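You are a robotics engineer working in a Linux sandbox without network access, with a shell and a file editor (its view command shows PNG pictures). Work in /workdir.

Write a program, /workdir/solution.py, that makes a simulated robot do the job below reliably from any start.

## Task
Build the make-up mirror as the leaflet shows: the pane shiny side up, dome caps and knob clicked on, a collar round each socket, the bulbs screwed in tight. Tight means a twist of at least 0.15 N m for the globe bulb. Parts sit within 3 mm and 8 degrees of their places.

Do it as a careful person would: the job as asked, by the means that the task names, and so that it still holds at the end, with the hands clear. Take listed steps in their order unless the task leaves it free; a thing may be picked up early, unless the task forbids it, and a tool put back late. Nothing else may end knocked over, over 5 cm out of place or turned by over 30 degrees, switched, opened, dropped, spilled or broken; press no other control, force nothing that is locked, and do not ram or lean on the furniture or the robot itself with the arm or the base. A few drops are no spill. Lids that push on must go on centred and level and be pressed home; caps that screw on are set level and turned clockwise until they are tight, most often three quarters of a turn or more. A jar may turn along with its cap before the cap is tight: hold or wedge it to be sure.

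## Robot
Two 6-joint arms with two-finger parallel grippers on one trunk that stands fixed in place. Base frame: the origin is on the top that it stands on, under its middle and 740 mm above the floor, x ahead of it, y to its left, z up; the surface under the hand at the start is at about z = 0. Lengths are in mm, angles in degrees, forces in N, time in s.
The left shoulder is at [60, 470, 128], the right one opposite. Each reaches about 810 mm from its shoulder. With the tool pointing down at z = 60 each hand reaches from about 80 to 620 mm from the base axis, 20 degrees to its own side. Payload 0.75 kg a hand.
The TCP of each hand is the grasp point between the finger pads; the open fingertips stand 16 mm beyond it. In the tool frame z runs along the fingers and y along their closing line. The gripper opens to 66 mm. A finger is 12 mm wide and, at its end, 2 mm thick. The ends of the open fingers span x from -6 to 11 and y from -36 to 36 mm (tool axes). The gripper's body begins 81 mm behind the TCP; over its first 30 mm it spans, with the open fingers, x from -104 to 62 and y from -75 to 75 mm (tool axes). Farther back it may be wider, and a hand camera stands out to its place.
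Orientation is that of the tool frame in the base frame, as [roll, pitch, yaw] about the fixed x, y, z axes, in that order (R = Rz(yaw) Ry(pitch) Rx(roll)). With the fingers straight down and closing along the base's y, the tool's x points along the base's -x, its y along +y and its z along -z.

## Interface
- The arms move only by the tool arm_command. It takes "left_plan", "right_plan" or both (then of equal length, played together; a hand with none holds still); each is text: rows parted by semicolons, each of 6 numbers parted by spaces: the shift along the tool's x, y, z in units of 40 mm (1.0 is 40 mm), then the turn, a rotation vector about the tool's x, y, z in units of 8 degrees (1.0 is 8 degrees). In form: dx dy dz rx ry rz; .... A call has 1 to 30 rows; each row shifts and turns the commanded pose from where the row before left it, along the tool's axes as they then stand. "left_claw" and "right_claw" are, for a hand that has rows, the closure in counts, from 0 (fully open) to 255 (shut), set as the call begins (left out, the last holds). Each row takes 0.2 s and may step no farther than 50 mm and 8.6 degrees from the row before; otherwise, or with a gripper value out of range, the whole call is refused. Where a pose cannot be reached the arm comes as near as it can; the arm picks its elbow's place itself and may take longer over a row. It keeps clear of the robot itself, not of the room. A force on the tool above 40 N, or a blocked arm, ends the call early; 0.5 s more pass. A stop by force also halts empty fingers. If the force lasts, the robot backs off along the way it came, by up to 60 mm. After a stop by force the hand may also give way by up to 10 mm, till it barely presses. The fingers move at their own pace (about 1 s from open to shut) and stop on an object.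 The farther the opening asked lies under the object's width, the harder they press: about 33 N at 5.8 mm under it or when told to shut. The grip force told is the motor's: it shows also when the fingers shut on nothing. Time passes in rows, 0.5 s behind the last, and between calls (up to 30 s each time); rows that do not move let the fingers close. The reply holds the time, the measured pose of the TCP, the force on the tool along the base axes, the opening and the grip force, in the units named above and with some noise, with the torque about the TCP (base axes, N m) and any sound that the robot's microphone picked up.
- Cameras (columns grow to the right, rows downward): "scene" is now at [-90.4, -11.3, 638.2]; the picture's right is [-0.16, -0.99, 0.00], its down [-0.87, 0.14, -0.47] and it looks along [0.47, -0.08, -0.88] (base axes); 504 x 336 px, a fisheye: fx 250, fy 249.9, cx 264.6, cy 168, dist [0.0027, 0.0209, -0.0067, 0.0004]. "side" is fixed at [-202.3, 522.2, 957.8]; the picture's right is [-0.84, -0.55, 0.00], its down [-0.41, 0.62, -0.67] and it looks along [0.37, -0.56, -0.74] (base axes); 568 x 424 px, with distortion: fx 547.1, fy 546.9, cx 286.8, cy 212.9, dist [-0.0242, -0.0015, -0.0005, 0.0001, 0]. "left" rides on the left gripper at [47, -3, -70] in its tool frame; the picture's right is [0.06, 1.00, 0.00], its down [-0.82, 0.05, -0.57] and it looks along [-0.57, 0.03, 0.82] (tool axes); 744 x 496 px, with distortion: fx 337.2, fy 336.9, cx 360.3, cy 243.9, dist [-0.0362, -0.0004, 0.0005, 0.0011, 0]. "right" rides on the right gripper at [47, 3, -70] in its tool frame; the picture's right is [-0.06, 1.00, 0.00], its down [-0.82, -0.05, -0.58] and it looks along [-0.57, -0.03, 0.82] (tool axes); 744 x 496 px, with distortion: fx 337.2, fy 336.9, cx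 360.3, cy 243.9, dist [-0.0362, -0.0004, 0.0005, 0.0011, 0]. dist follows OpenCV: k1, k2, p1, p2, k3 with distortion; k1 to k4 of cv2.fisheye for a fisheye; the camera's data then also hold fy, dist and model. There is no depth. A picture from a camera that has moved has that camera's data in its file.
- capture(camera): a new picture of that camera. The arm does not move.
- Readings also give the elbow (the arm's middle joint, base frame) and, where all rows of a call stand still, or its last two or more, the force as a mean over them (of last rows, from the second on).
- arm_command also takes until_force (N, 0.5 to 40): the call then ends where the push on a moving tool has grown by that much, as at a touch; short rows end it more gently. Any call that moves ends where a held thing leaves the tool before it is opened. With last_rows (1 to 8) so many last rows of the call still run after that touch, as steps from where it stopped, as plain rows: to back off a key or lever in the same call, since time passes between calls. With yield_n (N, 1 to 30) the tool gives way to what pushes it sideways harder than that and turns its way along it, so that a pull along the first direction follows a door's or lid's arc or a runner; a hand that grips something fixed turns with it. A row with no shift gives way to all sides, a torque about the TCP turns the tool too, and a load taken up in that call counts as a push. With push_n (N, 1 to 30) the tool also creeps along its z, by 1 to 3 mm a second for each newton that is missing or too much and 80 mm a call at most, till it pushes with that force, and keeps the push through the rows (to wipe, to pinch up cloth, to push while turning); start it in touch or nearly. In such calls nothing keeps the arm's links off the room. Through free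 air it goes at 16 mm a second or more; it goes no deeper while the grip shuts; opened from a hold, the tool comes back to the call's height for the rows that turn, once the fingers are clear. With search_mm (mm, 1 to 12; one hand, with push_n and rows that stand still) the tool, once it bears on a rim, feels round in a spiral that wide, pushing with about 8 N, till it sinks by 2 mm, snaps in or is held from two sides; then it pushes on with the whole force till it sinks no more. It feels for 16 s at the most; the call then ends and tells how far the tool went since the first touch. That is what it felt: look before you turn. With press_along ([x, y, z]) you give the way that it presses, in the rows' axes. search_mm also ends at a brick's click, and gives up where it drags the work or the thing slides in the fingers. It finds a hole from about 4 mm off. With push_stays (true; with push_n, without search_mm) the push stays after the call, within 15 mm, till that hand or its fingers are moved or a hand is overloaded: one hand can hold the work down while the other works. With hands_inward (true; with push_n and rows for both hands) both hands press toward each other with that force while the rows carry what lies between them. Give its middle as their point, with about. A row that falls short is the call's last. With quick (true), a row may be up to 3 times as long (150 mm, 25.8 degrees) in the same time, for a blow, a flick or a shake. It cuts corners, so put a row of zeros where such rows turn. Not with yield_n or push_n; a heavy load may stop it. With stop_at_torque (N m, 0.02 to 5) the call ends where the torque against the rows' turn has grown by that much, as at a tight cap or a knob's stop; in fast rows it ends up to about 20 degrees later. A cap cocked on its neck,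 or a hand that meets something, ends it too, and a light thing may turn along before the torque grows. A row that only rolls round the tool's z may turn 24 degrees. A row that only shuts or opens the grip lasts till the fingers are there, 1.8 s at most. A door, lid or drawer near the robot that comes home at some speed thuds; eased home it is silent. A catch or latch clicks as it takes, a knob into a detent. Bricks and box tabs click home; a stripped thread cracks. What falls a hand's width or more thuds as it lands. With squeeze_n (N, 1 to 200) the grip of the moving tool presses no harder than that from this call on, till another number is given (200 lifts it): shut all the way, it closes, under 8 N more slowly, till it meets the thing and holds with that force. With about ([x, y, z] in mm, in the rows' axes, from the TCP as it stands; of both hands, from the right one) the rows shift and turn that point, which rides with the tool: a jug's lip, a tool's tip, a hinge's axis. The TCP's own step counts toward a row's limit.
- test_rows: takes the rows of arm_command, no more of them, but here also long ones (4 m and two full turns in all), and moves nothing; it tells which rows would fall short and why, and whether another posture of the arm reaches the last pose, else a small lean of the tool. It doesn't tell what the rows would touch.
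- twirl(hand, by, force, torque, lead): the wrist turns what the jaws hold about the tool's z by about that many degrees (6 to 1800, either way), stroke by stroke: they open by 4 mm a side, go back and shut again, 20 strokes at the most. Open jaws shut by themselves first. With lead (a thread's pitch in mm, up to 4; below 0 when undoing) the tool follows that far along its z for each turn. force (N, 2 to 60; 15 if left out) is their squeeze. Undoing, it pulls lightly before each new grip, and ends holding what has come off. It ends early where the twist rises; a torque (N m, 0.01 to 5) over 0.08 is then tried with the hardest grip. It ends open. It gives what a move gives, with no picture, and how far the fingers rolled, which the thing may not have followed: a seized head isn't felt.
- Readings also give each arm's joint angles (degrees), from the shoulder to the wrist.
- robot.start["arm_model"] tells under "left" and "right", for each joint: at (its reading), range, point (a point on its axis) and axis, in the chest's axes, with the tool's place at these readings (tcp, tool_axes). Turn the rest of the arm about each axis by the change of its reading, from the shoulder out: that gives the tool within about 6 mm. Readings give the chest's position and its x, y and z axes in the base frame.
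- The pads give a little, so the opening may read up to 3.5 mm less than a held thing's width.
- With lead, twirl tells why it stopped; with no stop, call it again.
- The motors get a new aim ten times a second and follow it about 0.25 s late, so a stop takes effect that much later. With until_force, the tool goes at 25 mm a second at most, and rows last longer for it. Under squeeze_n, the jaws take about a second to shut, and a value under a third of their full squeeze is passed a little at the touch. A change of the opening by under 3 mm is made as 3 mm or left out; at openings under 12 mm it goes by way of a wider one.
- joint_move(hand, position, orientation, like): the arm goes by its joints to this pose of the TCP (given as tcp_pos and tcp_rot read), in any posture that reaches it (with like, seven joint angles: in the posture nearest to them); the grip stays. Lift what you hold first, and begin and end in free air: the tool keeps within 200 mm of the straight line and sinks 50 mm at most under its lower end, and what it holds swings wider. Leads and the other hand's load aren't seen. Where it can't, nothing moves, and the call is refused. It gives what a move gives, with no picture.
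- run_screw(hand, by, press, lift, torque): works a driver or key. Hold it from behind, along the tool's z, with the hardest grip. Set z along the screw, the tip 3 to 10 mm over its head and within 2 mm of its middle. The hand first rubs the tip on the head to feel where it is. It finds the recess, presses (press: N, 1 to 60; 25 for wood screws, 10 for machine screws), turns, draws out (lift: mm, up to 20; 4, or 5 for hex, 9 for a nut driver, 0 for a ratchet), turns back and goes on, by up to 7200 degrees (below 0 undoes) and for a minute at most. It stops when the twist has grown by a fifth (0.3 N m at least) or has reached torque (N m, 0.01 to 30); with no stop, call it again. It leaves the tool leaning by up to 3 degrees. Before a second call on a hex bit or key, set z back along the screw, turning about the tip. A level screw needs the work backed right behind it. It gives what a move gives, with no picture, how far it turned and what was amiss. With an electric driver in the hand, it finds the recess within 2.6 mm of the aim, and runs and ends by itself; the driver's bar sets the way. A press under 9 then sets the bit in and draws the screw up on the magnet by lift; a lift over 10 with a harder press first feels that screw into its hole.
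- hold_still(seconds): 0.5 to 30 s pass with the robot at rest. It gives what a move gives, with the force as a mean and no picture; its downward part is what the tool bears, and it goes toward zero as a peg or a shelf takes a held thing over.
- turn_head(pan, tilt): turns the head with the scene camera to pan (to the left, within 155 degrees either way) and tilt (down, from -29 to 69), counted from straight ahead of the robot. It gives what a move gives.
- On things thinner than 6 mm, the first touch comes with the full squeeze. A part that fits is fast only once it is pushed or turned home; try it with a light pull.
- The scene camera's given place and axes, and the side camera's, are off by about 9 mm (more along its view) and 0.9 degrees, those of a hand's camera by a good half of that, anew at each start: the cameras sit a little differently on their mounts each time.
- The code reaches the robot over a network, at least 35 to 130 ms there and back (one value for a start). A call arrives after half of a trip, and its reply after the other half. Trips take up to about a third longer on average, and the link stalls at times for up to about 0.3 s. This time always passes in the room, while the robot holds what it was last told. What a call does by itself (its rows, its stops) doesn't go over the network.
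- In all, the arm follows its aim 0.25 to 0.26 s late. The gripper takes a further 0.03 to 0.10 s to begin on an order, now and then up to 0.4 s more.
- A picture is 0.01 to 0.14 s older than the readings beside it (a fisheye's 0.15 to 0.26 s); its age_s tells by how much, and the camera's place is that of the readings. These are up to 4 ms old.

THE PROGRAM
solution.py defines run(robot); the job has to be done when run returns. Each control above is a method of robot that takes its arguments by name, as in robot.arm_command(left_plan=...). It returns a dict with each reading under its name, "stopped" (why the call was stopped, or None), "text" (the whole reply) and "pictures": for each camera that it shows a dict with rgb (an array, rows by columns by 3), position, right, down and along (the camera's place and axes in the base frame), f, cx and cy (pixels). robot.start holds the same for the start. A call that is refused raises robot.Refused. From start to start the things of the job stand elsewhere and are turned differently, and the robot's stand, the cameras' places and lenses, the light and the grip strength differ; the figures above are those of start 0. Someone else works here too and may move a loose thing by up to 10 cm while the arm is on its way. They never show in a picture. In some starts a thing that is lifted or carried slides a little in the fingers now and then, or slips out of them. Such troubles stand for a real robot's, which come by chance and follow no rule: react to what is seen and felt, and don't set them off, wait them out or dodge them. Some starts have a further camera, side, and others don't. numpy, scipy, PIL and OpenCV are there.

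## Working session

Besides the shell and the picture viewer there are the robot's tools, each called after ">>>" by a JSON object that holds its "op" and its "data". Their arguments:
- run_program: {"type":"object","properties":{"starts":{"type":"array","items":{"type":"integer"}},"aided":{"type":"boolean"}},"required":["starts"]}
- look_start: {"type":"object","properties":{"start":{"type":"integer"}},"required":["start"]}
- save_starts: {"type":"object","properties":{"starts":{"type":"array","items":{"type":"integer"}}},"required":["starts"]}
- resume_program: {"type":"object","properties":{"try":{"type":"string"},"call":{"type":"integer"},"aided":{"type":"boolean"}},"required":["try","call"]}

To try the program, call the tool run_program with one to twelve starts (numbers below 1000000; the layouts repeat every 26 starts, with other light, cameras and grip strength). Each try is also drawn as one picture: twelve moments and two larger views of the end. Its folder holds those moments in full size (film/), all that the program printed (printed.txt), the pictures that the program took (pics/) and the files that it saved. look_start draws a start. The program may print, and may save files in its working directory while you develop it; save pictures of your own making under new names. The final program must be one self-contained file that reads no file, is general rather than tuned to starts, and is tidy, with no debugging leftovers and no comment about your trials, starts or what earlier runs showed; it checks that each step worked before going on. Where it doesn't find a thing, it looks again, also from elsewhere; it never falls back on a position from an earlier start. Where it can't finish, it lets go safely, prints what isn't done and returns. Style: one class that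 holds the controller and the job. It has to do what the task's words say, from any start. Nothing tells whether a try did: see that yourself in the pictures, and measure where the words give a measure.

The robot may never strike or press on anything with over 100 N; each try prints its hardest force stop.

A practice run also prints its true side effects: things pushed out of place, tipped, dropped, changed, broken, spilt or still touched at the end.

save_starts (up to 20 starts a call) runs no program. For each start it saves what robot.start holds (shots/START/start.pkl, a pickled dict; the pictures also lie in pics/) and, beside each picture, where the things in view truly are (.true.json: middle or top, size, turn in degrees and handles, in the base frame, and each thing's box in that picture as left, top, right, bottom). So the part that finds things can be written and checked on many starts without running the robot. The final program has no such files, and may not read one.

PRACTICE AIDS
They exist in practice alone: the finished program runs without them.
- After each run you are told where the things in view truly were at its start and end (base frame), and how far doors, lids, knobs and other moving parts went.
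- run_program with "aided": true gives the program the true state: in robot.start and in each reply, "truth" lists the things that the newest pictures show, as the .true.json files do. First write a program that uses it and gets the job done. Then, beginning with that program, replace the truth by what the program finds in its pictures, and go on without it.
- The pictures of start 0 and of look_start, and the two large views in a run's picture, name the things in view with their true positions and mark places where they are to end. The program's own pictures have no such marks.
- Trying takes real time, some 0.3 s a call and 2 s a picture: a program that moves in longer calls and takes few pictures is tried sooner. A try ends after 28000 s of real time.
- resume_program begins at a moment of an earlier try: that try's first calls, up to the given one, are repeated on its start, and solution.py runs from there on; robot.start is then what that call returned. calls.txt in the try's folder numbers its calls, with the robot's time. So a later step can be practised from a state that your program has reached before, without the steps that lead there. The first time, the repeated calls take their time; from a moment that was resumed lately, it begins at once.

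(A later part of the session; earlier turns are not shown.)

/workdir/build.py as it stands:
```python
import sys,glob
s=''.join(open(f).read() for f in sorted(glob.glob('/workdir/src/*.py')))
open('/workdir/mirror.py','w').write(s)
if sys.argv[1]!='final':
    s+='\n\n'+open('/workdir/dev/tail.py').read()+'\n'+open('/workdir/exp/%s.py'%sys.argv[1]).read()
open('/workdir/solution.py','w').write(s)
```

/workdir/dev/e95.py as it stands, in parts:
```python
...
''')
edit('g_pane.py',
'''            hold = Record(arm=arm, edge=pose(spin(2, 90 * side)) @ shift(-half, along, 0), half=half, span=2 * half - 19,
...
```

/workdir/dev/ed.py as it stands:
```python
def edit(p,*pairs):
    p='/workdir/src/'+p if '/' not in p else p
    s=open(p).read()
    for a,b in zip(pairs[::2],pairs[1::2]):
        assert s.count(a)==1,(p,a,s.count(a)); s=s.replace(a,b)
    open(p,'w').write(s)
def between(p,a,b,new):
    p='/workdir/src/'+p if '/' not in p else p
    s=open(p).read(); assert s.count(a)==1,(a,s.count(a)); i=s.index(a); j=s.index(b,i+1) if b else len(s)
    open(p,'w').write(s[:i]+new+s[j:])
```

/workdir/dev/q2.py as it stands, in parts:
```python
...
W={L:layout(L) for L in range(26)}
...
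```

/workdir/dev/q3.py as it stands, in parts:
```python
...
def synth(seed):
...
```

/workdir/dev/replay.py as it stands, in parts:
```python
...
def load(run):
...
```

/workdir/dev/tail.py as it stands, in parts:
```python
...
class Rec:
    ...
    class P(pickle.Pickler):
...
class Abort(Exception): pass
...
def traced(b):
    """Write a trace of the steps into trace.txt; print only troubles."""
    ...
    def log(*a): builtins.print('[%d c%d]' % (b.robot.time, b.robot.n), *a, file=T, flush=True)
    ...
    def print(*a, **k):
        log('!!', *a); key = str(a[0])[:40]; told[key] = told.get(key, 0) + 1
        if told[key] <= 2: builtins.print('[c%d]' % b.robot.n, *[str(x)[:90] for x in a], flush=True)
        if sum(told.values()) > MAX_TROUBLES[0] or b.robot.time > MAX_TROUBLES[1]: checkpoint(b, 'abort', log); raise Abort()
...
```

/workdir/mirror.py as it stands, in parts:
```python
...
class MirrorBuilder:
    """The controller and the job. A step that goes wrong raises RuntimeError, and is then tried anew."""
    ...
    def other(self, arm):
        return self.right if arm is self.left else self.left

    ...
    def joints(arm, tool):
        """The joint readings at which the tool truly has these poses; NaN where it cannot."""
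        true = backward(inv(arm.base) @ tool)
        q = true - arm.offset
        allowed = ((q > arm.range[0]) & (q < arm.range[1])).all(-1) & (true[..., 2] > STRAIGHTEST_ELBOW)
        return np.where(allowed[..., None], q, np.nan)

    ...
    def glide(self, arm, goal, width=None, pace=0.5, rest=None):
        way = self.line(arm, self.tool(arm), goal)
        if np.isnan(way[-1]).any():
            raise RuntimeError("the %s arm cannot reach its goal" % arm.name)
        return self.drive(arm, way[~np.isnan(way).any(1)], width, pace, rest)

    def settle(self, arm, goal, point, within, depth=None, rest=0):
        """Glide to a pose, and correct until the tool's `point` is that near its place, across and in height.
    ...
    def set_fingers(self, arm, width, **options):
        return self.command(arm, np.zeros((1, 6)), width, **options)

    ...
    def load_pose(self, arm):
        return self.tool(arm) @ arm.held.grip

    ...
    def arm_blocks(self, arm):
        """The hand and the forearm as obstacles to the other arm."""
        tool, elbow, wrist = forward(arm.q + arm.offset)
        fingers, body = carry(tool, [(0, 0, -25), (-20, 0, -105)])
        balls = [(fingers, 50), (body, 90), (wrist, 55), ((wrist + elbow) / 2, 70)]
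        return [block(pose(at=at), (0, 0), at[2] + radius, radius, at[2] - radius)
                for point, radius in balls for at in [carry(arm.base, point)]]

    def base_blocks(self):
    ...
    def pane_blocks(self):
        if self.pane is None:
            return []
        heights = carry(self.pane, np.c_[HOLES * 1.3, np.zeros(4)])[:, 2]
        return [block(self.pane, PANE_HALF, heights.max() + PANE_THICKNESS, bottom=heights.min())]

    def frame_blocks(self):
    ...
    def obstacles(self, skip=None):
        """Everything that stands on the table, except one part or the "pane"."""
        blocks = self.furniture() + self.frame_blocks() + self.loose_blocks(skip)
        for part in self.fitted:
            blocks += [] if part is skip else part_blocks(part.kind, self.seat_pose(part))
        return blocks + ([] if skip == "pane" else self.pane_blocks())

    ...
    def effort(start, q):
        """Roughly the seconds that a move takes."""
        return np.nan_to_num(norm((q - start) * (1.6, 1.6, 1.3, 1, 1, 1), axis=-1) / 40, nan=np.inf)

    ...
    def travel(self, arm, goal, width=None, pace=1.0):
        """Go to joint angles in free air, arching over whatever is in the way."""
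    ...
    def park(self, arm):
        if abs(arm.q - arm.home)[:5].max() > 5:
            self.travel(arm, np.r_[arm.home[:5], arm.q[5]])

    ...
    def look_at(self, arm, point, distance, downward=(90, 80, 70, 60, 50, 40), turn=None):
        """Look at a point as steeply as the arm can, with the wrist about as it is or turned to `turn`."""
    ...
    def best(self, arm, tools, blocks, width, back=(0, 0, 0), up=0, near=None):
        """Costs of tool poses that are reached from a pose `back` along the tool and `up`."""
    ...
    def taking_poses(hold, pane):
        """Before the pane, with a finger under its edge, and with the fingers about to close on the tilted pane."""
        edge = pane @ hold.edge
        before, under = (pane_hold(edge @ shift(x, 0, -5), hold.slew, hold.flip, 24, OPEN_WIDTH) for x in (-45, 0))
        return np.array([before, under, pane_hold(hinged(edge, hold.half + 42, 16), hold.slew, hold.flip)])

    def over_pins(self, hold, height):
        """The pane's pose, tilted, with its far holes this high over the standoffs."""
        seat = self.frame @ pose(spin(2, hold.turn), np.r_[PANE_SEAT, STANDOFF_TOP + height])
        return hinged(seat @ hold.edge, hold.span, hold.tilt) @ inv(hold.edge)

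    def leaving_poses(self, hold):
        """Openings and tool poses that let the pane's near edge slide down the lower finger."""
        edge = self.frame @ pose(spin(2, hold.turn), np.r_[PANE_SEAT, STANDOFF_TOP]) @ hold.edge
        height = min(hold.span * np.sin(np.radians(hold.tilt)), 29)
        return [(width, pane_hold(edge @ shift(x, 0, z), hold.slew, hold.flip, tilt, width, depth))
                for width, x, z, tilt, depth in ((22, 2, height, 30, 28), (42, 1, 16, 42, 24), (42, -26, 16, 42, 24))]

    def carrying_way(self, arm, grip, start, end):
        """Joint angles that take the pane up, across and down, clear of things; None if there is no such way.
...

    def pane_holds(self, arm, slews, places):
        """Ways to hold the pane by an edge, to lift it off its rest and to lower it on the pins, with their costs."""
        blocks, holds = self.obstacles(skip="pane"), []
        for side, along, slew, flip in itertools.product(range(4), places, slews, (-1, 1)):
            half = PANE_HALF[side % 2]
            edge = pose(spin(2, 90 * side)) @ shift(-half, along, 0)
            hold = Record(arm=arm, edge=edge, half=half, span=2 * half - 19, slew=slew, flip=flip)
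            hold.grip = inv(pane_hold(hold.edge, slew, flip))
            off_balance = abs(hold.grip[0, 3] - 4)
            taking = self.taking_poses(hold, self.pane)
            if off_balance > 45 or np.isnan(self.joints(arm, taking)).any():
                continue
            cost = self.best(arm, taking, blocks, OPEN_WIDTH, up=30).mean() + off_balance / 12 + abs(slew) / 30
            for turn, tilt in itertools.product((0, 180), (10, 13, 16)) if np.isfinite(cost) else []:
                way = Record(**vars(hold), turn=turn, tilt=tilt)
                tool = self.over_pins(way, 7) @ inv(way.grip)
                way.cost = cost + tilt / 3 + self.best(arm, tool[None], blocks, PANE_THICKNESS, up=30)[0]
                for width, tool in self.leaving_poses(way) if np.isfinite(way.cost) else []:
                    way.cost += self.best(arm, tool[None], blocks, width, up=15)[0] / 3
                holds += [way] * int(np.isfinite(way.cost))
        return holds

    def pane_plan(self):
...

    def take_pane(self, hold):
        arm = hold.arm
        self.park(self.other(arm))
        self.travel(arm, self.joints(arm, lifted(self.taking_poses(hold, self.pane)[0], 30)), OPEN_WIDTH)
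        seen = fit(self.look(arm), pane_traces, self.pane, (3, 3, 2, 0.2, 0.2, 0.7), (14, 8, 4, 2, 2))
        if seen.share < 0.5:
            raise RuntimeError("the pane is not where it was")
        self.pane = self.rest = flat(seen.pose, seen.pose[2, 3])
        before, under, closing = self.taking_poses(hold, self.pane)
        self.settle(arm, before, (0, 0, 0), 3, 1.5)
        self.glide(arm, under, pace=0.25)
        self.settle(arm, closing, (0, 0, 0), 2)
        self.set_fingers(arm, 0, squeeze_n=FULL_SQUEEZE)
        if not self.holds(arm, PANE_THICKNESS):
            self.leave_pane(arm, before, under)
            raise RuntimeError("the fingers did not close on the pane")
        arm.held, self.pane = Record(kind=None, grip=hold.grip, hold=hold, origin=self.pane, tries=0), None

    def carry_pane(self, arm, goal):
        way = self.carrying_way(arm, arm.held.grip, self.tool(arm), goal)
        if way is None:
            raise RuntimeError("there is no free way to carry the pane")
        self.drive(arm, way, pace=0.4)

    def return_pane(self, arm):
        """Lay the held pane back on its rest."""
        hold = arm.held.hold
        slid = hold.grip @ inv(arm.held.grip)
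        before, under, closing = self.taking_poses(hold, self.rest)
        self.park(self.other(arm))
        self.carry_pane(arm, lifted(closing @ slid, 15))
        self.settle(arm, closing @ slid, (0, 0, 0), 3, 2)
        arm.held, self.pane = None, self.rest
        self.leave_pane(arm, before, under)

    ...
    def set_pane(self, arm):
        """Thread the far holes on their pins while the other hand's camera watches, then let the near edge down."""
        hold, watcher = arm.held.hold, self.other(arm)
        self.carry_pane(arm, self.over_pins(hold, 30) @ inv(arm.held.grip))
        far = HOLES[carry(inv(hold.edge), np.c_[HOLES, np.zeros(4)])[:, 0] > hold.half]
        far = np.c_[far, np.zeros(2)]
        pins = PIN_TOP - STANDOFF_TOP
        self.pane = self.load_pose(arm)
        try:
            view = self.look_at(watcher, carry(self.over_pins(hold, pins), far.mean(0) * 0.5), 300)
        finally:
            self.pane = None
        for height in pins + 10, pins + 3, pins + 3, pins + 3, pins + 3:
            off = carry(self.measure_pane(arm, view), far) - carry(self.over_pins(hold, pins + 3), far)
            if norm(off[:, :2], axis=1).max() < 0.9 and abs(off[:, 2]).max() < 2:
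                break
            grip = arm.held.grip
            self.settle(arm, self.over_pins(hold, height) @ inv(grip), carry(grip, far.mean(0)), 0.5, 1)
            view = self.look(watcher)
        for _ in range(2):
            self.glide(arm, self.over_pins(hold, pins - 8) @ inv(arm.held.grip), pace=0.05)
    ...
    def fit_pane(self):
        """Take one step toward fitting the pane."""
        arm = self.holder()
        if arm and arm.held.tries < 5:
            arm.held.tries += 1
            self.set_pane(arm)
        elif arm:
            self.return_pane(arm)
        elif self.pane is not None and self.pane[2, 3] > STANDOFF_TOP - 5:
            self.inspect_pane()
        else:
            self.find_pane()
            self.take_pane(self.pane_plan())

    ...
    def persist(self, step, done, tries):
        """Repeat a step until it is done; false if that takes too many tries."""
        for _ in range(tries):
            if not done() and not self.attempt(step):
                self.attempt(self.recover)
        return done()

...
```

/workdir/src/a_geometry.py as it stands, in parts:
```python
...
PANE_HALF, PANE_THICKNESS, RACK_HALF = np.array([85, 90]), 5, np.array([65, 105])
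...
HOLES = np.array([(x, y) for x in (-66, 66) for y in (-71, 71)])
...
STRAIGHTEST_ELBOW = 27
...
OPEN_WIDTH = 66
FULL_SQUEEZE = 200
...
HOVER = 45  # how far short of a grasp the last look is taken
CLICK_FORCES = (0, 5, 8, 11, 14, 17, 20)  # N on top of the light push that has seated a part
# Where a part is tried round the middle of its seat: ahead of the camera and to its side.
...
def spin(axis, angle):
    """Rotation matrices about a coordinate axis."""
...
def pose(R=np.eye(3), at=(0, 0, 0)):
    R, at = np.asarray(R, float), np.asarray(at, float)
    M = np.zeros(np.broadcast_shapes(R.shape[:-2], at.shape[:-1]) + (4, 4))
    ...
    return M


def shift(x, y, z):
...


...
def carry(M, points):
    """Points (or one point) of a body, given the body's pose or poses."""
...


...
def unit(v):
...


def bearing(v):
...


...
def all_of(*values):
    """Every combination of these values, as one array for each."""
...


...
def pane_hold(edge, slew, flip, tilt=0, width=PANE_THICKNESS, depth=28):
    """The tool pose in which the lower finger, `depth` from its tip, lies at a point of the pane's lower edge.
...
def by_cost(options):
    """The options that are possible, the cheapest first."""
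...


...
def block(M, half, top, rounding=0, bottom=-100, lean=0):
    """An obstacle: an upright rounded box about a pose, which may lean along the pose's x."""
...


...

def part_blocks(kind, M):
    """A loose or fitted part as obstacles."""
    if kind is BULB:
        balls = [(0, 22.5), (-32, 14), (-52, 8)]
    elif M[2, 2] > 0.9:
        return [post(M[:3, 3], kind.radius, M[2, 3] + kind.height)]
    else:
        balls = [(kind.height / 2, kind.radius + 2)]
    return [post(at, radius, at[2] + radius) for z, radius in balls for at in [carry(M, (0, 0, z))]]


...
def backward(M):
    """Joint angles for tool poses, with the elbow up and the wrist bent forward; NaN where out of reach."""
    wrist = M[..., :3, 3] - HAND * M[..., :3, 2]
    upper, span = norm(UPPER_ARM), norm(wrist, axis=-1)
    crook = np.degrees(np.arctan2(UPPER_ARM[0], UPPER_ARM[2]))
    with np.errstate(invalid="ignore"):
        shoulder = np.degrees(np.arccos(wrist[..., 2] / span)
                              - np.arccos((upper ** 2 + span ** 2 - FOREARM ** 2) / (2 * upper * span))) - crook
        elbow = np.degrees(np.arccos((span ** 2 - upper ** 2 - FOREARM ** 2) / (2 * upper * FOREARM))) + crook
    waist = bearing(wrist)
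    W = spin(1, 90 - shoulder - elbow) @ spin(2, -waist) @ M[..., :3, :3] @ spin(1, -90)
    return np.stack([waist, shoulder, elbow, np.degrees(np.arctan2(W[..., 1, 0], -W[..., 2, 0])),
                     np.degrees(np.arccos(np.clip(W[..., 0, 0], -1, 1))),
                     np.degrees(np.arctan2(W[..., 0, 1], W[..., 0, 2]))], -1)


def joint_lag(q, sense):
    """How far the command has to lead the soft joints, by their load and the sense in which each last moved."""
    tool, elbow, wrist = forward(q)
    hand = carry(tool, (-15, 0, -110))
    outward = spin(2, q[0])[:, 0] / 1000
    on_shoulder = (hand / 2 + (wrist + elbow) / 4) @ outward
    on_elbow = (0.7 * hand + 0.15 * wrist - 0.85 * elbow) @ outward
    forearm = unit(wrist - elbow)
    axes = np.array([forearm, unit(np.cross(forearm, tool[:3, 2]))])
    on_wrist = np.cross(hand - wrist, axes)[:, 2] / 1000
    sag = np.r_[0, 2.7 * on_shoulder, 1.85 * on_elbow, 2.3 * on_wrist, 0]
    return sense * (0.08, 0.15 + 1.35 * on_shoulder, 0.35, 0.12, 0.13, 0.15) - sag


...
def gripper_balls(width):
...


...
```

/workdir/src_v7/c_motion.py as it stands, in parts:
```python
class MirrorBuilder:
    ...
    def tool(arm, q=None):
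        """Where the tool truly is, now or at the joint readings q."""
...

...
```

```bash
cd /workdir/dev; python - <<'E'
import pickle
s=pickle.load(open('/workdir/shots/0/start.pkl','rb'))
for side in('left','right'):
    am=s['arm_model'][side]
    for j in (am['joints'] if isinstance(am,dict) and 'joints' in am else am): print(side,j if not isinstance(j,str) else (j,am[j]))
E
grep -n "\.range\|JOINT_RANGE\|backward(\|joint_lag(\|\.home" ../src/*.py | cut -c1-150
```

```text
left ('at', [0.16, -2.48, 0.0, 80.33, -0.22, 103.04, -0.12])
left ('range', [[-175.0, 175.0], [-104.0, 70.0], [0.0, 0.0], [2.0, 178.0], [-175.0, 175.0], [-105.0, 126.0], [-175.0, 175.0]])
left ('point', [[60.0, 470.0, -48.0], [60.0, 470.0, 0.0], [60.0, 470.0, 0.0], [106.5, 469.9, 302.3], [302.0, 469.3, 344.4], [399.8, 469.0, 365.5], [398.2, 469.4, 260.8]])
left ('axis', [[0.0, 0.0, -1.0], [0.0029, 1.0, 0.0], [0.0, 0.0, 0.0], [0.0029, 1.0, 0.0], [-0.9776, 0.0028, -0.2105], [0.0021, 1.0, 0.0037], [0.0155, -0.0038, 0.9999]])
left ('slides', [False, False, False, False, False, False, False])
left ('tcp', [396.8, 469.8, 165.8])
left ('tool_axes', [[-0.9999, 0.0034, 0.0147], [0.0034, 1.0, 0.0037], [-0.0147, 0.0037, -0.9999]])
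right ('at', [18.97, -8.45, 0.0, 85.78, 0.08, 103.51, 18.87])
right ('range', [[-175.0, 175.0], [-104.0, 70.0], [0.0, 0.0], [2.0, 178.0], [-175.0, 175.0], [-105.0, 126.0], [-175.0, 175.0]])
right ('point', [[60.0, -470.0, -48.0], [60.0, -470.0, 0.0], [60.0, -470.0, 0.0], [74.0, -465.2, 305.5], [258.5, -401.7, 349.4], [350.8, -370.0, 371.3], [349.3, -370.4, 266.6]])
right ('axis', [[0.0, 0.0, 1.0], [-0.3251, 0.9457, 0.0], [0.0, 0.0, 0.0], [-0.3251, 0.9457, 0.0], [0.9227, 0.3172, 0.2193], [-0.3254, 0.9456, 0.0014], [-0.0143, -0.0034, -0.9999]])
right ('slides', [False, False, False, False, False, False, False])
right ('tcp', [348.0, -370.7, 171.6])
right ('tool_axes', [[-0.9999, -0.0013, 0.0135], [-0.0013, 1.0, -0.0034], [-0.0135, -0.0034, -0.9999]])
../src/a_geometry.py:50:JOINT_RANGE = np.array([(-76.5, -70, STRAIGHTEST_ELBOW - 6, -170, 11, -172), (62, 67, 159, 170, 124, 172)])  # left arm
../src/a_geometry.py:313:def backward(M):
../src/a_geometry.py:329:def joint_lag(q, sense):
../src/c_motion.py:29:                      range=JOINT_RANGE if side > 0 else np.sort(JOINT_RANGE * MIRRORED, axis=0),
../src/c_motion.py:36:            q = backward(inv(arm.shoulder) @ tool)
../src/c_motion.py:60:        true = backward(inv(arm.base) @ tool)
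../src/c_motion.py:62:        allowed = ((q > arm.range[0]) & (q < arm.range[1])).all(-1) & (true[..., 2] > STRAIGHTEST_ELBOW)
../src/c_motion.py:68:        return np.minimum(q - arm.range[0], arm.range[1] - q)
../src/c_motion.py:95:        commands, last = [arm.q + joint_lag(arm.q, arm.sense)], arm.q
../src/c_motion.py:99:            commands.append(q + joint_lag(q, arm.sense))
../src/c_motion.py:103:            commands += [commands[-1], stops[-1] + joint_lag(stops[-1], arm.sense)]
../src/c_motion.py:288:        drawn_in = [np.r_[end[0], arm.home[1:5], end[5]] for end in (start, goal)]
../src/c_motion.py:290:        routes = [np.vstack([start, np.clip(route, *arm.range), goal]) for route in routes]
../src/c_motion.py:309:        if abs(arm.q - arm.home)[:5].max() > 5:
../src/c_motion.py:310:            self.travel(arm, np.r_[arm.home[:5], arm.q[5]])
../src/d_seeing.py:210:            near = self.range_of(view, part.pose) < 450
../src/d_seeing.py:242:        new.doubt = self.range_of(view, new.pose) / new.whole ** 2
../src/d_seeing.py:249:        if kind is COLLAR or kind is BULB or abs(facing) < 0.55 or self.range_of(view, seen.pose) > 300:
../src/d_seeing.py:315:        reach = np.clip(1400 / self.range_of(view, start), 3, 12)
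../src/f_bulbs.py:68:            if arm.q[5] > arm.range[1, 5] - 3:
```

```bash
cd /workdir; cp src_v7/*.py src/; cd dev; python - <<'E'
from ed import edit
edit('a_geometry.py',
'''JOINT_RANGE = np.array([(-76.5, -70, STRAIGHTEST_ELBOW - 6, -170, 11, -172), (62, 67, 159, 170, 124, 172)])  # left arm
''','''JOINT_RANGE = np.array([(-76.5, -70, STRAIGHTEST_ELBOW - 6, -170, 11, -172), (62, 67, 159, 170, 124, 172)])  # left arm
PITCH_RANGE = {1: (11, 124), -1: (-102, -11)}  # of a wrist that is bent forward, as it mostly is, or back
''',
'''def backward(M):
    """Joint angles for tool poses, with the elbow up and the wrist bent forward; NaN where out of reach."""''',
'''def backward(M, bend=1):
    """Joint angles for tool poses, with the elbow up and the wrist bent forward or back; NaN where out of reach."""''',
'''    return np.stack([waist, shoulder, elbow, np.degrees(np.arctan2(W[..., 1, 0], -W[..., 2, 0])),
                     np.degrees(np.arccos(np.clip(W[..., 0, 0], -1, 1))),
                     np.degrees(np.arctan2(W[..., 0, 1], W[..., 0, 2]))], -1)''',
'''    return np.stack([waist, shoulder, elbow, np.degrees(np.arctan2(bend * W[..., 1, 0], -bend * W[..., 2, 0])),
                     np.degrees(bend * np.arccos(np.clip(W[..., 0, 0], -1, 1))),
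                     np.degrees(np.arctan2(bend * W[..., 0, 1], bend * W[..., 0, 2]))], -1)''',
'''unit(np.cross(forearm, tool[:3, 2]))])''','''np.sign(q[4]) * unit(np.cross(forearm, tool[:3, 2]))])''')
edit('c_motion.py','''true = backward(inv(arm.base) @ tool)''','''true = backward(inv(arm.base) @ tool, np.sign(arm.q[4]))''')
E
cd ..; python build.py full; cd dev; cat > q9.py <<'E'
from q3 import *
import pickle
def ok(b):
    try: h=b.pane_plan(); return '%s%.0f'%(h.arm.name[0],h.cost)
    except RuntimeError: return 'X'
def flipped(b):
    arms=[]
    for a in b.arms:
        c=Record(**vars(a)); c.q=np.array([0,-30,150,0,-25,0.]); c.range=a.range.copy(); c.range[:,4]=(-102,-11); arms.append(c)
    b.arms=arms; b.left,b.right=arms
if __name__=='__main__':
  for s in map(int,sys.argv[1:]):
    L,b=synth(s); flipped(b); o=[ok(b)]
    if o[0]=='X':
        n=lambda: len([h for a in b.arms for h in b.pane_holds(a,range(-50,51,5),range(-48,49,8))])
        o.append(n()); b.loose=[]; o+=[ok(b),n()]
    print(s,'L%d frame(%.0f,%.0f,%.0f) pane(%.0f,%.0f,%.0f) leaf(%.0f,%.0f)'%(L,*b.frame[:2,3],bearing(b.frame[:3,0]),*b.pane[:2,3],bearing(b.pane[:3,0]),*b.leaflet[:2,3]),o,flush=True)
E
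OMP_NUM_THREADS=1 timeout 570 python q9.py 2002 2014 2016 2017 2024 2062 2071 2095 2131 2154 2198 2201 2218 2232 2253 2277 2285 2286 2293 2304 2324 2349 24 31 51 77 97 158 196 1025 1067
```

```text
2002 L24 frame(343,135,-3) pane(385,495,-68) leaf(553,117) ['X', 0, 'X', 52]
2014 L9 frame(350,-21,-4) pane(442,331,-98) leaf(546,-114) ['l12']
2016 L5 frame(319,44,176) pane(458,365,-92) leaf(535,43) ['l14']
2017 L11 frame(302,-11,-179) pane(355,289,-86) leaf(555,37) ['X', 0, 'X', 0]
2024 L5 frame(329,41,-1) pane(401,301,-98) leaf(535,43) ['l17']
2062 L23 frame(350,70,3) pane(403,356,-71) leaf(548,46) ['l13']
2071 L8 frame(315,141,-0) pane(325,459,-88) leaf(524,192) ['X', 0, 'X', 0]
2095 L5 frame(334,49,0) pane(387,326,-90) leaf(535,43) ['l17']
2131 L11 frame(321,1,177) pane(430,284,-97) leaf(555,37) ['l16']
2154 L9 frame(352,-18,178) pane(436,309,-96) leaf(546,-114) ['l13']
2198 L2 frame(294,30,-179) pane(344,298,-84) leaf(556,52) ['X', 0, 'X', 0]
2201 L16 frame(376,166,-180) pane(438,464,-98) leaf(575,193) ['X', 0, 'l21', 8]
2218 L0 frame(315,-130,180) pane(331,131,-90) leaf(524,-114) ['X', 0, 'X', 0]
2232 L19 frame(340,39,-179) pane(416,316,-75) leaf(572,59) ['l14']
2253 L20 frame(361,173,179) pane(387,466,-91) leaf(559,165) ['X', 0, 'X', 0]
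2277 L3 frame(298,115,180) pane(320,485,-84) leaf(496,109) ['X', 0, 'X', 0]
2285 L13 frame(289,81,178) pane(436,440,-80) leaf(491,100) ['l13']
2286 L14 frame(348,158,-178) pane(369,474,-91) leaf(545,149) ['X', 0, 'X', 0]
2293 L4 frame(352,140,-5) pane(369,464,-104) leaf(562,159) ['X', 0, 'X', 0]
2304 L0 frame(302,-124,180) pane(434,184,-68) leaf(524,-114) ['r15']
2324 L1 frame(352,70,1) pane(396,399,-96) leaf(549,96) ['l14']
2349 L6 frame(354,54,173) pane(504,362,-90) leaf(568,-45) ['l13']
24 L1 frame(340,98,-2) pane(394,413,-94) leaf(549,96) ['X', 0, 'l16', 9]
31 L1 frame(334,108,-4) pane(339,419,-93) leaf(549,96) ['X', 0, 'X', 0]
51 L9 frame(335,-21,176) pane(453,327,-97) leaf(546,-114) ['l15']
77 L11 frame(323,-6,179) pane(355,301,-108) leaf(555,37) ['X', 0, 'X', 0]
97 L19 frame(348,35,176) pane(417,307,-92) leaf(572,59) ['l14']
158 L20 frame(346,145,-179) pane(323,495,-85) leaf(559,165) ['X', 0, 'X', 0]
196 L6 frame(361,35,1) pane(341,339,-85) leaf(568,-45) ['X', 0, 'X', 0]
1025 L2 frame(301,29,-2) pane(331,385,-79) leaf(556,52) ['X', 0, 'X', 0]
1067 L1 frame(333,90,-9) pane(427,428,-82) leaf(549,96) ['l13']
```

```bash
cd /workdir/dev; cat > q10.py <<'E'
from q3 import *
def variants(b):
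    out=[]
    for a in b.arms:
        c=Record(**vars(a)); c.q=np.array([0,-30,150,0,-25,0.]); c.range=a.range.copy(); c.range[:,4]=(-102,-11); c.name=a.name[0].upper(); out+=[a,c]
    return out
def sets(b,arm,slews=range(-50,51,10),places=range(-48,49,16)):
    blocks=b.obstacles(skip='pane'); T={};P={}
    for side,along,slew,flip in itertools.product(range(4),places,slews,(-1,1)):
        half=PANE_HALF[side%2]; edge=pose(spin(2,90*side))@shift(-half,along,0)
        hold=Record(arm=arm,edge=edge,half=half,span=2*half-19,slew=slew,flip=flip); hold.grip=inv(pane_hold(edge,slew,flip))
        if abs(hold.grip[0,3]-4)>45: continue
        key=side,along,slew,flip
        tk=b.taking_poses(hold,b.pane)
        if not np.isnan(b.joints(arm,tk)).any():
            c=b.best(arm,tk,blocks,OPEN_WIDTH,up=30).mean()
            if np.isfinite(c): T[key]=c
        for turn,tl in itertools.product((0,180),(10,13,16)):
            way=Record(**vars(hold),turn=turn,tilt=tl); tool=b.over_pins(way,7)@inv(way.grip)
            if np.isnan(b.joints(arm,tool)).any(): continue
            c=b.best(arm,tool[None],blocks,5,up=30)[0]
            for w,t in b.leaving_poses(way) if np.isfinite(c) else []: c+=b.best(arm,t[None],blocks,w,up=15)[0]/3
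            if np.isfinite(c): P[key]=c; break
    return T,P
if __name__=='__main__':
  for s in map(int,sys.argv[1:]):
    L,b=synth(s); S={a.name[0]:sets(b,a) for a in variants(b)}
    cnt=lambda D:[sum(k[0]==i for k in D) for i in range(4)]
    mixed=len((set(S['l'][0])|set(S['L'][0]))&(set(S['l'][1])|set(S['L'][1])))
    print(s,'f(%.0f,%.0f,%.0f) p(%.0f,%.0f,%.0f)'%(*b.frame[:2,3],bearing(b.frame[:3,0]),*b.pane[:2,3],bearing(b.pane[:3,0])),'take l',cnt(S['l'][0]),'L',cnt(S['L'][0]),'place l',cnt(S['l'][1])[:2],'L',cnt(S['L'][1])[:2],'r',cnt(S['r'][1])[:2],'mixed',mixed,flush=True)
E
OMP_NUM_THREADS=1 timeout 570 python q10.py 2002 2014 2017 2071 2198 2201 2218 2253 2277 2286 2293 24 31 77 158 196 1025; wc -l ../tmp/q3a.txt;  grep -E "FAIL|NOSCREW|EXC" ../tmp/q3a.txt | cut -c1-200
```

```text
2002 f(343,135,-3) p(385,495,-68) take l [48, 1, 19, 0] L [27, 1, 2, 0] place l [3, 65] L [2, 59] r [0, 35] mixed 2
2014 f(350,-21,-4) p(442,331,-98) take l [60, 17, 2, 0] L [38, 17, 2, 0] place l [1, 44] L [1, 46] r [0, 32] mixed 9
2017 f(302,-11,-179) p(355,289,-86) take l [56, 0, 0, 1] L [48, 0, 0, 0] place l [0, 32] L [0, 37] r [9, 48] mixed 1
2071 f(315,141,-0) p(325,459,-88) take l [24, 0, 0, 0] L [2, 0, 0, 0] place l [7, 65] L [2, 59] r [0, 37] mixed 2
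2198 f(294,30,-179) p(344,298,-84) take l [47, 0, 0, 7] L [45, 0, 0, 0] place l [6, 33] L [0, 38] r [4, 31] mixed 7
2201 f(376,166,-180) p(438,464,-98) take l [52, 0, 0, 0] L [18, 0, 0, 0] place l [3, 65] L [3, 63] r [0, 26] mixed 0
2218 f(315,-130,180) p(331,131,-90) take l [45, 0, 0, 1] L [45, 0, 0, 0] place l [0, 37] L [0, 31] r [4, 54] mixed 0
2253 f(361,173,179) p(387,466,-91) take l [60, 0, 0, 0] L [28, 0, 0, 0] place l [4, 64] L [4, 63] r [0, 35] mixed 2
2277 f(298,115,180) p(320,485,-84) take l [54, 0, 5, 0] L [26, 0, 0, 0] place l [0, 53] L [0, 60] r [0, 26] mixed 0
2286 f(348,158,-178) p(369,474,-91) take l [58, 0, 0, 0] L [28, 0, 0, 0] place l [2, 64] L [2, 64] r [0, 30] mixed 0
2293 f(352,140,-5) p(369,464,-104) take l [50, 0, 0, 0] L [18, 0, 0, 0] place l [8, 69] L [8, 60] r [0, 32] mixed 0
24 f(340,98,-2) p(394,413,-94) take l [54, 0, 0, 0] L [31, 0, 0, 0] place l [5, 68] L [4, 68] r [0, 25] mixed 0
31 f(334,108,-4) p(339,419,-93) take l [11, 0, 0, 0] L [7, 0, 0, 0] place l [4, 68] L [4, 64] r [0, 31] mixed 0
77 f(323,-6,179) p(355,301,-108) take l [40, 0, 0, 0] L [12, 0, 0, 0] place l [0, 31] L [0, 35] r [6, 46] mixed 0
158 f(346,145,-179) p(323,495,-85) take l [49, 0, 0, 0] L [11, 0, 0, 0] place l [3, 59] L [0, 64] r [0, 6] mixed 0
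196 f(361,35,1) p(341,339,-85) take l [45, 0, 0, 15] L [28, 0, 0, 0] place l [3, 48] L [0, 63] r [0, 25] mixed 15
1025 f(301,29,-2) p(331,385,-79) take l [23, 0, 0, 6] L [23, 0, 0, 0] place l [7, 48] L [1, 50] r [0, 22] mixed 3
111 ../tmp/q3a.txt
1025 L2 (301,29,-2) PANEFAIL  | l1 l1 l3 l7 | l2 | r2 r3 r4 r4 r7 r7 | r2 r2 r3/6[140] r4 r> r3 r> r4/3[230] 10s
1050 L7 (330,58,89) pane l14  | l2 l3 l4 l5 | l4 | r2 r2 r4 l8 r16(63,-101) FAIL[(-20, -301)] seats[5] | r3 r2 r3 r7 r9 r>38(635,-339) l> l3 9s
1061 L25 (372,46,-91) pane l14  | l1 l1 l2 l3 | FAIL[(3, 342)] seats[0] | r1 r1 r4 r7 l9 r12 | r> r2 r3 r3 r4 r8 r> l7 9s
1067 L1 (333,90,-9) PANEFAIL  | l1 l2 l3 l4 | l5 | r3 r4 r5 l7 r9 r> l4 | r2/11[90] r2 r4 r> r4 r> l4 r> l5 15s
1108 L19 (366,25,-0) PANEFAIL  | l1 l2 l2 l4 | l4 | r1 r2 r4 r6 r8 r16(25,-212) | r2 r2/5[150] r3/12[90] r3 r7 r> r7 8s
```

```bash
cd /workdir; cp src_v7/*.py src/; for r in 159 163 167 169; do grep -E "pane_plan|take_pane|measure_pane" runs/041_start$r/trace.txt | head -3 | cut -c1-200; done; grep -h "pane_plan" runs/04[01]*/trace.txt | awk '{print $NF}' | tr '\n' ' '
```

```text
[119 c66] pane_plan side 0 t -20 slew -15 flip -1 turn 0 tilt 16 c 13.7
[131 c72] take_pane w 4.8
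[143 c75] measure_pane grip change [-3.04 -2.73 -2.62 -0.01  0.07 -0.7 ] far holes [-5.26  6.57 72.99 -5.29  4.35 71.63] F None
[98 c54] pane_plan side 0 t -20 slew -15 flip -1 turn 0 tilt 16 c 14.3
[112 c60] take_pane w 4.7
[122 c63] measure_pane grip change [ 0.24 -1.81 -0.63 -0.02 -0.03  1.29] far holes [-4.4  -0.12 70.89 -4.45  2.11 71.55] F None
[98 c54] pane_plan side 180 t 48 slew 35 flip -1 turn 0 tilt 16 c 20.6
[113 c60] take_pane w 5.0
[128 c64] measure_pane grip change [ 2.53  2.72 -2.14  0.04  0.1   0.43] far holes [ 3.6   2.14 70.82  3.04  2.2  72.13] F None
[126 c65] pane_plan side 0 t 0 slew 0 flip -1 turn 180 tilt 16 c 14.0
[138 c71] take_pane w 5.0
[151 c74] measure_pane grip change [-4.01 -4.32 -0.68 -0.01  0.03 -0.3 ] far holes [-5.3   4.33 73.91 -5.42  3.45 73.24] F None
13.2 14.2 14.3 13.8 13.6 13.2 13.6 13.6 14.1 14.9 13.8 20.1 13.7 13.0 14.3 14.0 14.3 13.5 14.6 13.9 20.6 13.4 14.0 14.5 
```

```bash
cd /workdir/dev; python - <<'E'
from ed import edit, between
between('g_pane.py','    def pane_holds(self, arm, slews, places):','    def take_pane(self, hold):','''    def pane_holds(self, slews, places):
        """Ways for a hand to hold the pane by an edge, not far off its balance."""
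        holds = []
        for arm, side, along, slew, flip in itertools.product(self.arms, range(4), places, slews, (-1, 1)):
            half = PANE_HALF[side % 2]
            edge = pose(spin(2, 90 * side)) @ shift(-half, along, 0)
            grip = inv(pane_hold(edge, slew, flip))
            off_balance = abs(grip[0, 3] - 4)
            if off_balance <= 45:
                holds.append(Record(arm=arm, edge=edge, half=half, span=2 * half - 19, slew=slew, flip=flip, grip=grip,
                                    cost=off_balance / 12 + abs(slew) / 30, meeting=None))
        return holds

    def taking_holds(self, holds):
        """Those of these holds that lift the pane off its rest; `first` is the tool pose from which it is carried."""
        blocks, ways = self.obstacles(skip="pane"), []
        for hold in holds:
            taking = self.taking_poses(hold, self.pane)
            ways.append(Record(**vars(hold), first=taking[-1]))
            ways[-1].cost += self.best(hold.arm, taking, blocks, OPEN_WIDTH, up=30).mean()
        return by_cost(ways)

    def setting_holds(self, holds):
        """Those of these holds that lower the pane on the pins; `last` is the tool pose to which it is carried."""
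        blocks, ways = self.obstacles(skip="pane"), []
        for hold, turn, tilt in itertools.product(holds, (0, 180), (10, 13, 16)):
            way = Record(**vars(hold), turn=turn, tilt=tilt)
            low, way.last = (self.over_pins(way, height) @ inv(way.grip) for height in (7, 30))
            way.cost += tilt / 3 + self.best(way.arm, low[None], blocks, PANE_THICKNESS, up=30)[0]
            for width, tool in self.leaving_poses(way) if np.isfinite(way.cost) else []:
                way.cost += self.best(way.arm, tool[None], blocks, width, up=15)[0] / 3
            ways.append(way)
        return by_cost(ways)

    def meeting_costs(self, hold, meetings, end):
        """What it costs to hold the pane at each of these poses, on the way from or to the tool pose `end`."""
        arm, tools = hold.arm, meetings @ inv(hold.grip)
        cost = self.best(arm, tools, self.obstacles(skip="pane"), OPEN_WIDTH, (0, 0, -OFF_PANE))
        return hold.cost + cost + self.effort(self.joints(arm, end), self.joints(arm, tools))

    def handing_plan(self, holds):
        """A hold that lifts the pane, with a meeting at which the other hand takes it by another edge."""
        x, y, yaw = all_of((300, 370, 440), (-100, 0, 100), range(0, 360, 15))
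        meetings, balls = pose(spin(2, yaw), np.c_[x, y, 0 * x + 160]), gripper_balls(OPEN_WIDTH)
        givers = self.taking_holds(holds)[:20]
        takers = self.setting_holds([hold for hold in holds if givers and hold.arm is not givers[0].arm])[:60]
        giving = [(hold, self.meeting_costs(hold, meetings, hold.first)) for hold in givers]
        taking = [(hold, self.meeting_costs(hold, meetings, hold.last)) for hold in takers]
        pairs = []
        for (giver, first), (taker, second) in itertools.product(giving, taking):
            apart = carry(giver.grip @ inv(taker.grip), balls[:, :3])[:, None] - balls[:, :3]
            if giver.arm is not taker.arm and (norm(apart, axis=2) - balls[:, 3:] - balls[:, 3]).min() > 70:
                best = (first + second).argmin()
                pairs.append(Record(giver=giver, taker=taker, pose=meetings[best], cost=first[best] + second[best]))
        for meeting in by_cost(pairs):
            giver, taker = meeting.giver, meeting.taker
            ways = (self.carrying_way(giver.arm, giver.grip, giver.first, meeting.pose @ inv(giver.grip)),
                    self.carrying_way(taker.arm, taker.grip, meeting.pose @ inv(taker.grip), taker.last))
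            if all(way is not None for way in ways):
                giver.meeting = meeting
                return giver
        raise RuntimeError("no way is found to take the pane to the frame")

    def pane_plan(self):
        """The hold with which to lift the pane; it changes hands only if no one hand can take it all the way."""
        coarse = self.pane_holds(range(-45, 46, 15), (0, -20, 20, -38, 38))
        for holds in coarse, self.pane_holds(range(-50, 51, 5), range(-48, 49, 8)):
            for hold in self.setting_holds(self.taking_holds(holds)):
                if self.carrying_way(hold.arm, hold.grip, hold.first, hold.last) is not None:
                    return hold
        return self.handing_plan(coarse)

''')
edit('g_pane.py','''    def return_pane(self, arm):''','''    def hand_over(self, arm):
        """Hold the pane out level, and let go of it once the other hand has a grip on it."""
        meeting, taker = arm.held.hold.meeting, self.other(arm)
        self.park(taker)
        self.carry_pane(arm, meeting.pose @ inv(arm.held.grip))
        self.settle(arm, meeting.pose @ inv(arm.held.grip), arm.held.grip[:3, 3], 4)
        if not self.holds(arm):
            raise RuntimeError("the pane has slipped out")
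        tool = self.load_pose(arm) @ inv(meeting.taker.grip)
        self.travel(taker, self.joints(taker, tool @ shift(0, 0, -OFF_PANE)), OPEN_WIDTH)
        try:
            self.settle(taker, tool, (0, 0, 0), 1.5)
            self.set_fingers(taker, 0, squeeze_n=FULL_SQUEEZE)
            if not self.holds(taker, PANE_THICKNESS):
                raise RuntimeError("the other hand's fingers did not close on the pane")
        except RuntimeError:
            self.draw_back(taker)
            raise
        taker.held = Record(kind=None, grip=meeting.taker.grip, hold=meeting.taker, origin=self.rest, tries=0)
        arm.held = None
        self.draw_back(arm)
        self.park(arm)

    def draw_back(self, arm):
        self.set_fingers(arm, OPEN_WIDTH)
        self.glide(arm, self.tool(arm) @ shift(0, 0, -OFF_PANE))

    def return_pane(self, arm):''',
'''        self.pane = self.load_pose(arm)
        try:
            view = self.look_at(watcher, carry(self.over_pins(hold, pins), far.mean(0) * 0.5), 300)
        finally:
            self.pane = None
''','''        view = self.look_at(watcher, carry(self.over_pins(hold, pins), far.mean(0) * 0.5), 300)
''',
'''            arm.held.tries += 1
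            self.set_pane(arm)
''','''            arm.held.tries += 1
            if arm.held.hold.meeting:
                self.hand_over(arm)
            else:
                self.set_pane(arm)
''')
edit('a_geometry.py','''CLICK_FORCES =''','''OFF_PANE = 80  # how far a hand draws back to be clear of the pane that the other one holds
CLICK_FORCES =''',
'''def part_blocks(kind, M):''','''def pane_block(M):
    heights = carry(M, np.c_[HOLES * 1.3, np.zeros(4)])[:, 2]
    return block(M, PANE_HALF, heights.max() + PANE_THICKNESS, bottom=heights.min())


def part_blocks(kind, M):''')
edit('c_motion.py','''        if self.pane is None:
            return []
        heights = carry(self.pane, np.c_[HOLES * 1.3, np.zeros(4)])[:, 2]
        return [block(self.pane, PANE_HALF, heights.max() + PANE_THICKNESS, bottom=heights.min())]
''','''        return [] if self.pane is None else [pane_block(self.pane)]
''',
'''"""The hand and the forearm as obstacles to the other arm."""''','''"""The hand, the forearm and a held pane as obstacles to the other arm."""''',
'''        return [block(pose(at=at), (0, 0), at[2] + radius, radius, at[2] - radius)
                for point, radius in balls for at in [carry(arm.base, point)]]
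''','''        pane = [pane_block(self.load_pose(arm))] if arm.held and arm.held.kind is None else []
        return pane + [block(pose(at=at), (0, 0), at[2] + radius, radius, at[2] - radius)
                       for point, radius in balls for at in [carry(arm.base, point)]]
''')
E
cd ..; python build.py full; awk 'length>120' mirror.py; cd dev; cat > q11.py <<'E'
from q3 import *
for s in map(int,sys.argv[1:]):
    L,b=synth(s); t=time.time()
    try:
        h=b.pane_plan(); M=h.meeting
        o='direct %.0f'%h.cost if not M else 'meet %s yaw %.0f c %.0f '%(M.pose[:2,3],bearing(M.pose[:3,0]),M.cost)+' '.join('%s s%d %s'%(x.arm.name[0],x.slew,np.round(b.joints(x.arm,M.pose@inv(x.grip)))) for x in (M.giver,M.taker))
    except RuntimeError: o='X'
    print(s,o,'%.0fs'%(time.time()-t),flush=True)
E
OMP_NUM_THREADS=1 timeout 570 python q11.py 0 1 2002 2014 2016 2017 2024 2062 2071 2095 2131 2154 2198 2201 2218 2232 2253 2277 2285 2286 2293 2304 2324 2349 24 31 51 77 97 158 196 1025 1067 1108
```

```text
0 direct 14 1s
1 direct 13 1s
2002 meet [300. 100.] yaw -135 c 25 l s0 [-22.  35.  92. -77. 108.  39.] r s0 [ 42.  54.  55.  86.  94. -16.] 3s
2014 meet [300.   0.] yaw -135 c 23 l s0 [-32.  43.  75. -86. 102.  28.] r s0 [ 32.  43.  75.  87. 101. -30.] 5s
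2016 meet [300.   0.] yaw -135 c 22 l s0 [-32.  47.  69. -83. 103.  27.] r s0 [ 31.  47.  67.  87. 101. -23.] 4s
2017 meet [300.   0.] yaw -135 c 24 l s0 [-33.  43.  76. -86. 102.  30.] r s0 [ 31.  42.  78.  89. 101. -31.] 4s
2024 meet [300.   0.] yaw -135 c 23 l s0 [-32.  47.  69. -83. 103.  27.] r s0 [ 31.  47.  67.  87. 101. -23.] 3s
2062 meet [300.   0.] yaw -135 c 23 l s0 [-33.  42.  78. -85. 100.  28.] r s0 [ 31.  43.  76.  88. 101. -27.] 4s
2071 meet [300. 100.] yaw -150 c 25 l s15 [-20.  39.  84. -76. 112.  40.] r s0 [ 39.  45.  73.  96.  82. -24.] 3s
2095 meet [300. 100.] yaw -150 c 24 l s15 [ -21.   38.   86.  -75.  110. -143.] r s0 [ 39.  44.  73.  98.  80. -26.] 3s
2131 meet [300.   0.] yaw -135 c 23 l s0 [-33.  43.  76. -86. 102.  30.] r s0 [ 31.  40.  81.  89. 101. 148.] 4s
2154 meet [300.   0.] yaw -135 c 21 l s0 [-32.  43.  75. -86. 102.  28.] r s0 [ 32.  43.  75.  87. 101. -30.] 4s
2198 meet [300.   0.] yaw -135 c 22 l s0 [-34.  44.  74. -84. 101.  27.] r s0 [ 34.  43.  76.  79. 101. -27.] 4s
2201 meet [300. 100.] yaw -135 c 22 l s0 [-24.  34.  92. -77. 106.  44.] r s0 [ 38.  53.  56.  95.  96. -20.] 3s
2218 meet [300.   0.] yaw -135 c 24 l s0 [-34.  47.  67. -86. 102.  23.] r s0 [ 29.  41.  79.  85. 103. -32.] 3s
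2232 meet [300. 100.] yaw -135 c 26 l s0 [-23.  35.  91. -80. 107.  34.] r s0 [ 42.  50.  61.  85.  95. -17.] 6s
2253 meet [300.   0.] yaw -135 c 24 l s0 [-33.  44.  73. -88. 101.  25.] r s0 [ 31.  40.  82.  82. 103. -36.] 4s
2277 meet [ 300. -100.] yaw -135 c 27 l s15 [-43.  45.  72. -97.  79.  27.] r s0 [ 19.  34.  93.  76. 110. -39.] 3s
2285 meet [300. 100.] yaw -150 c 25 l s15 [ -21.   36.   88.  -76.  108. -145.] r s0 [ 40.  44.  73.  96.  82. -29.] 4s
2286 meet [300.   0.] yaw -135 c 22 l s0 [-33.  47.  67. -82. 103.  25.] r s0 [ 33.  47.  68.  80. 104. -24.] 3s
2293 meet [300. 100.] yaw -150 c 23 l s15 [-23.  38.  85. -75. 109.  33.] r s15 [ 41.  54.  54.  88.  91. -21.] 3s
2304 meet [300.   0.] yaw -150 c 25 l s15 [-34.  48.  66. -86. 103.  23.] r s15 [ 29.  41.  80.  85. 103. -32.] 9s
2324 meet [300.   0.] yaw -135 c 22 l s0 [-32.  46.  70. -81. 104.  29.] r s0 [ 32.  46.  69.  86. 100. -29.] 4s
2349 meet [300. 100.] yaw -150 c 22 l s0 [-28.  44.  73. -71. 114.  33.] r s0 [ 40.  44.  75.  94.  83. -27.] 8s
24 meet [300.   0.] yaw -135 c 23 l s0 [-32.  46.  70. -81. 104.  29.] r s0 [ 32.  46.  69.  86. 100. -29.] 4s
31 meet [300.   0.] yaw -135 c 24 l s0 [-32.  46.  70. -81. 104.  29.] r s0 [ 32.  46.  69.  86. 100. -29.] 3s
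51 meet [300.   0.] yaw -150 c 22 l s15 [-31.  44.  74. -86. 102.  28.] r s15 [ 32.  43.  76.  86. 101. -30.] 4s
77 meet [300.   0.] yaw -135 c 22 l s0 [-33.  43.  76. -86. 102.  30.] r s0 [ 31.  42.  78.  89. 101. -31.] 3s
97 meet [300.   0.] yaw -135 c 22 l s0 [-33.  43.  75. -87. 100.  25.] r s0 [ 33.  43.  77.  80. 102. -25.] 5s
158 meet [300.   0.] yaw -135 c 28 l s0 [-33.  44.  73. -88. 101.  25.] r s0 [ 31.  37.  88.  81. 103. -38.] 3s
196 meet [300. 100.] yaw -150 c 22 l s0 [-28.  44.  73. -71. 114.  33.] r s0 [ 40.  44.  75.  94.  83. -27.] 4s
1025 meet [300.   0.] yaw -135 c 24 l s0 [-34.  44.  74. -84. 101.  27.] r s0 [ 34.  43.  76.  79. 101. -27.] 3s
1067 meet [300. 100.] yaw -150 c 25 l s15 [-21.  39.  84. -74. 112.  38.] r s0 [ 41.  44.  74.  97.  79. -31.] 6s
1108 meet [300. 100.] yaw -135 c 26 l s0 [-23.  35.  91. -80. 107.  34.] r s-15 [ 42.  41.  80.  92.  82. -27.] 4s
```

```bash
cd /workdir; cat > exp/hand.py <<'E'
def run(robot):
    MirrorBuilder.pane_plan = lambda s: s.handing_plan(s.pane_holds(range(-45, 46, 15), (0, -20, 20, -38, 38)))
    b = MirrorBuilder(Rec(robot)); log = traced(b)
    f = MirrorBuilder.set_fingers
    def sf(s, arm, width, **k):
        r = f(s, arm, width, **k); log('fingers', arm.name, width, '%.1f' % arm.width, r['left_force'], r['right_force'], s.tool(s.left)[:3, 3], s.tool(s.right)[:3, 3]); return r
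    MirrorBuilder.set_fingers = sf
    try:
        b.persist(b.prepare, lambda: b.right.calibrated, 4)
        print(b.persist(b.fit_pane, lambda: b.pane_fitted, 14))
    except Abort: pass
    except Exception: traceback.print_exc()
E
python build.py hand
```

```text
(no output)
```

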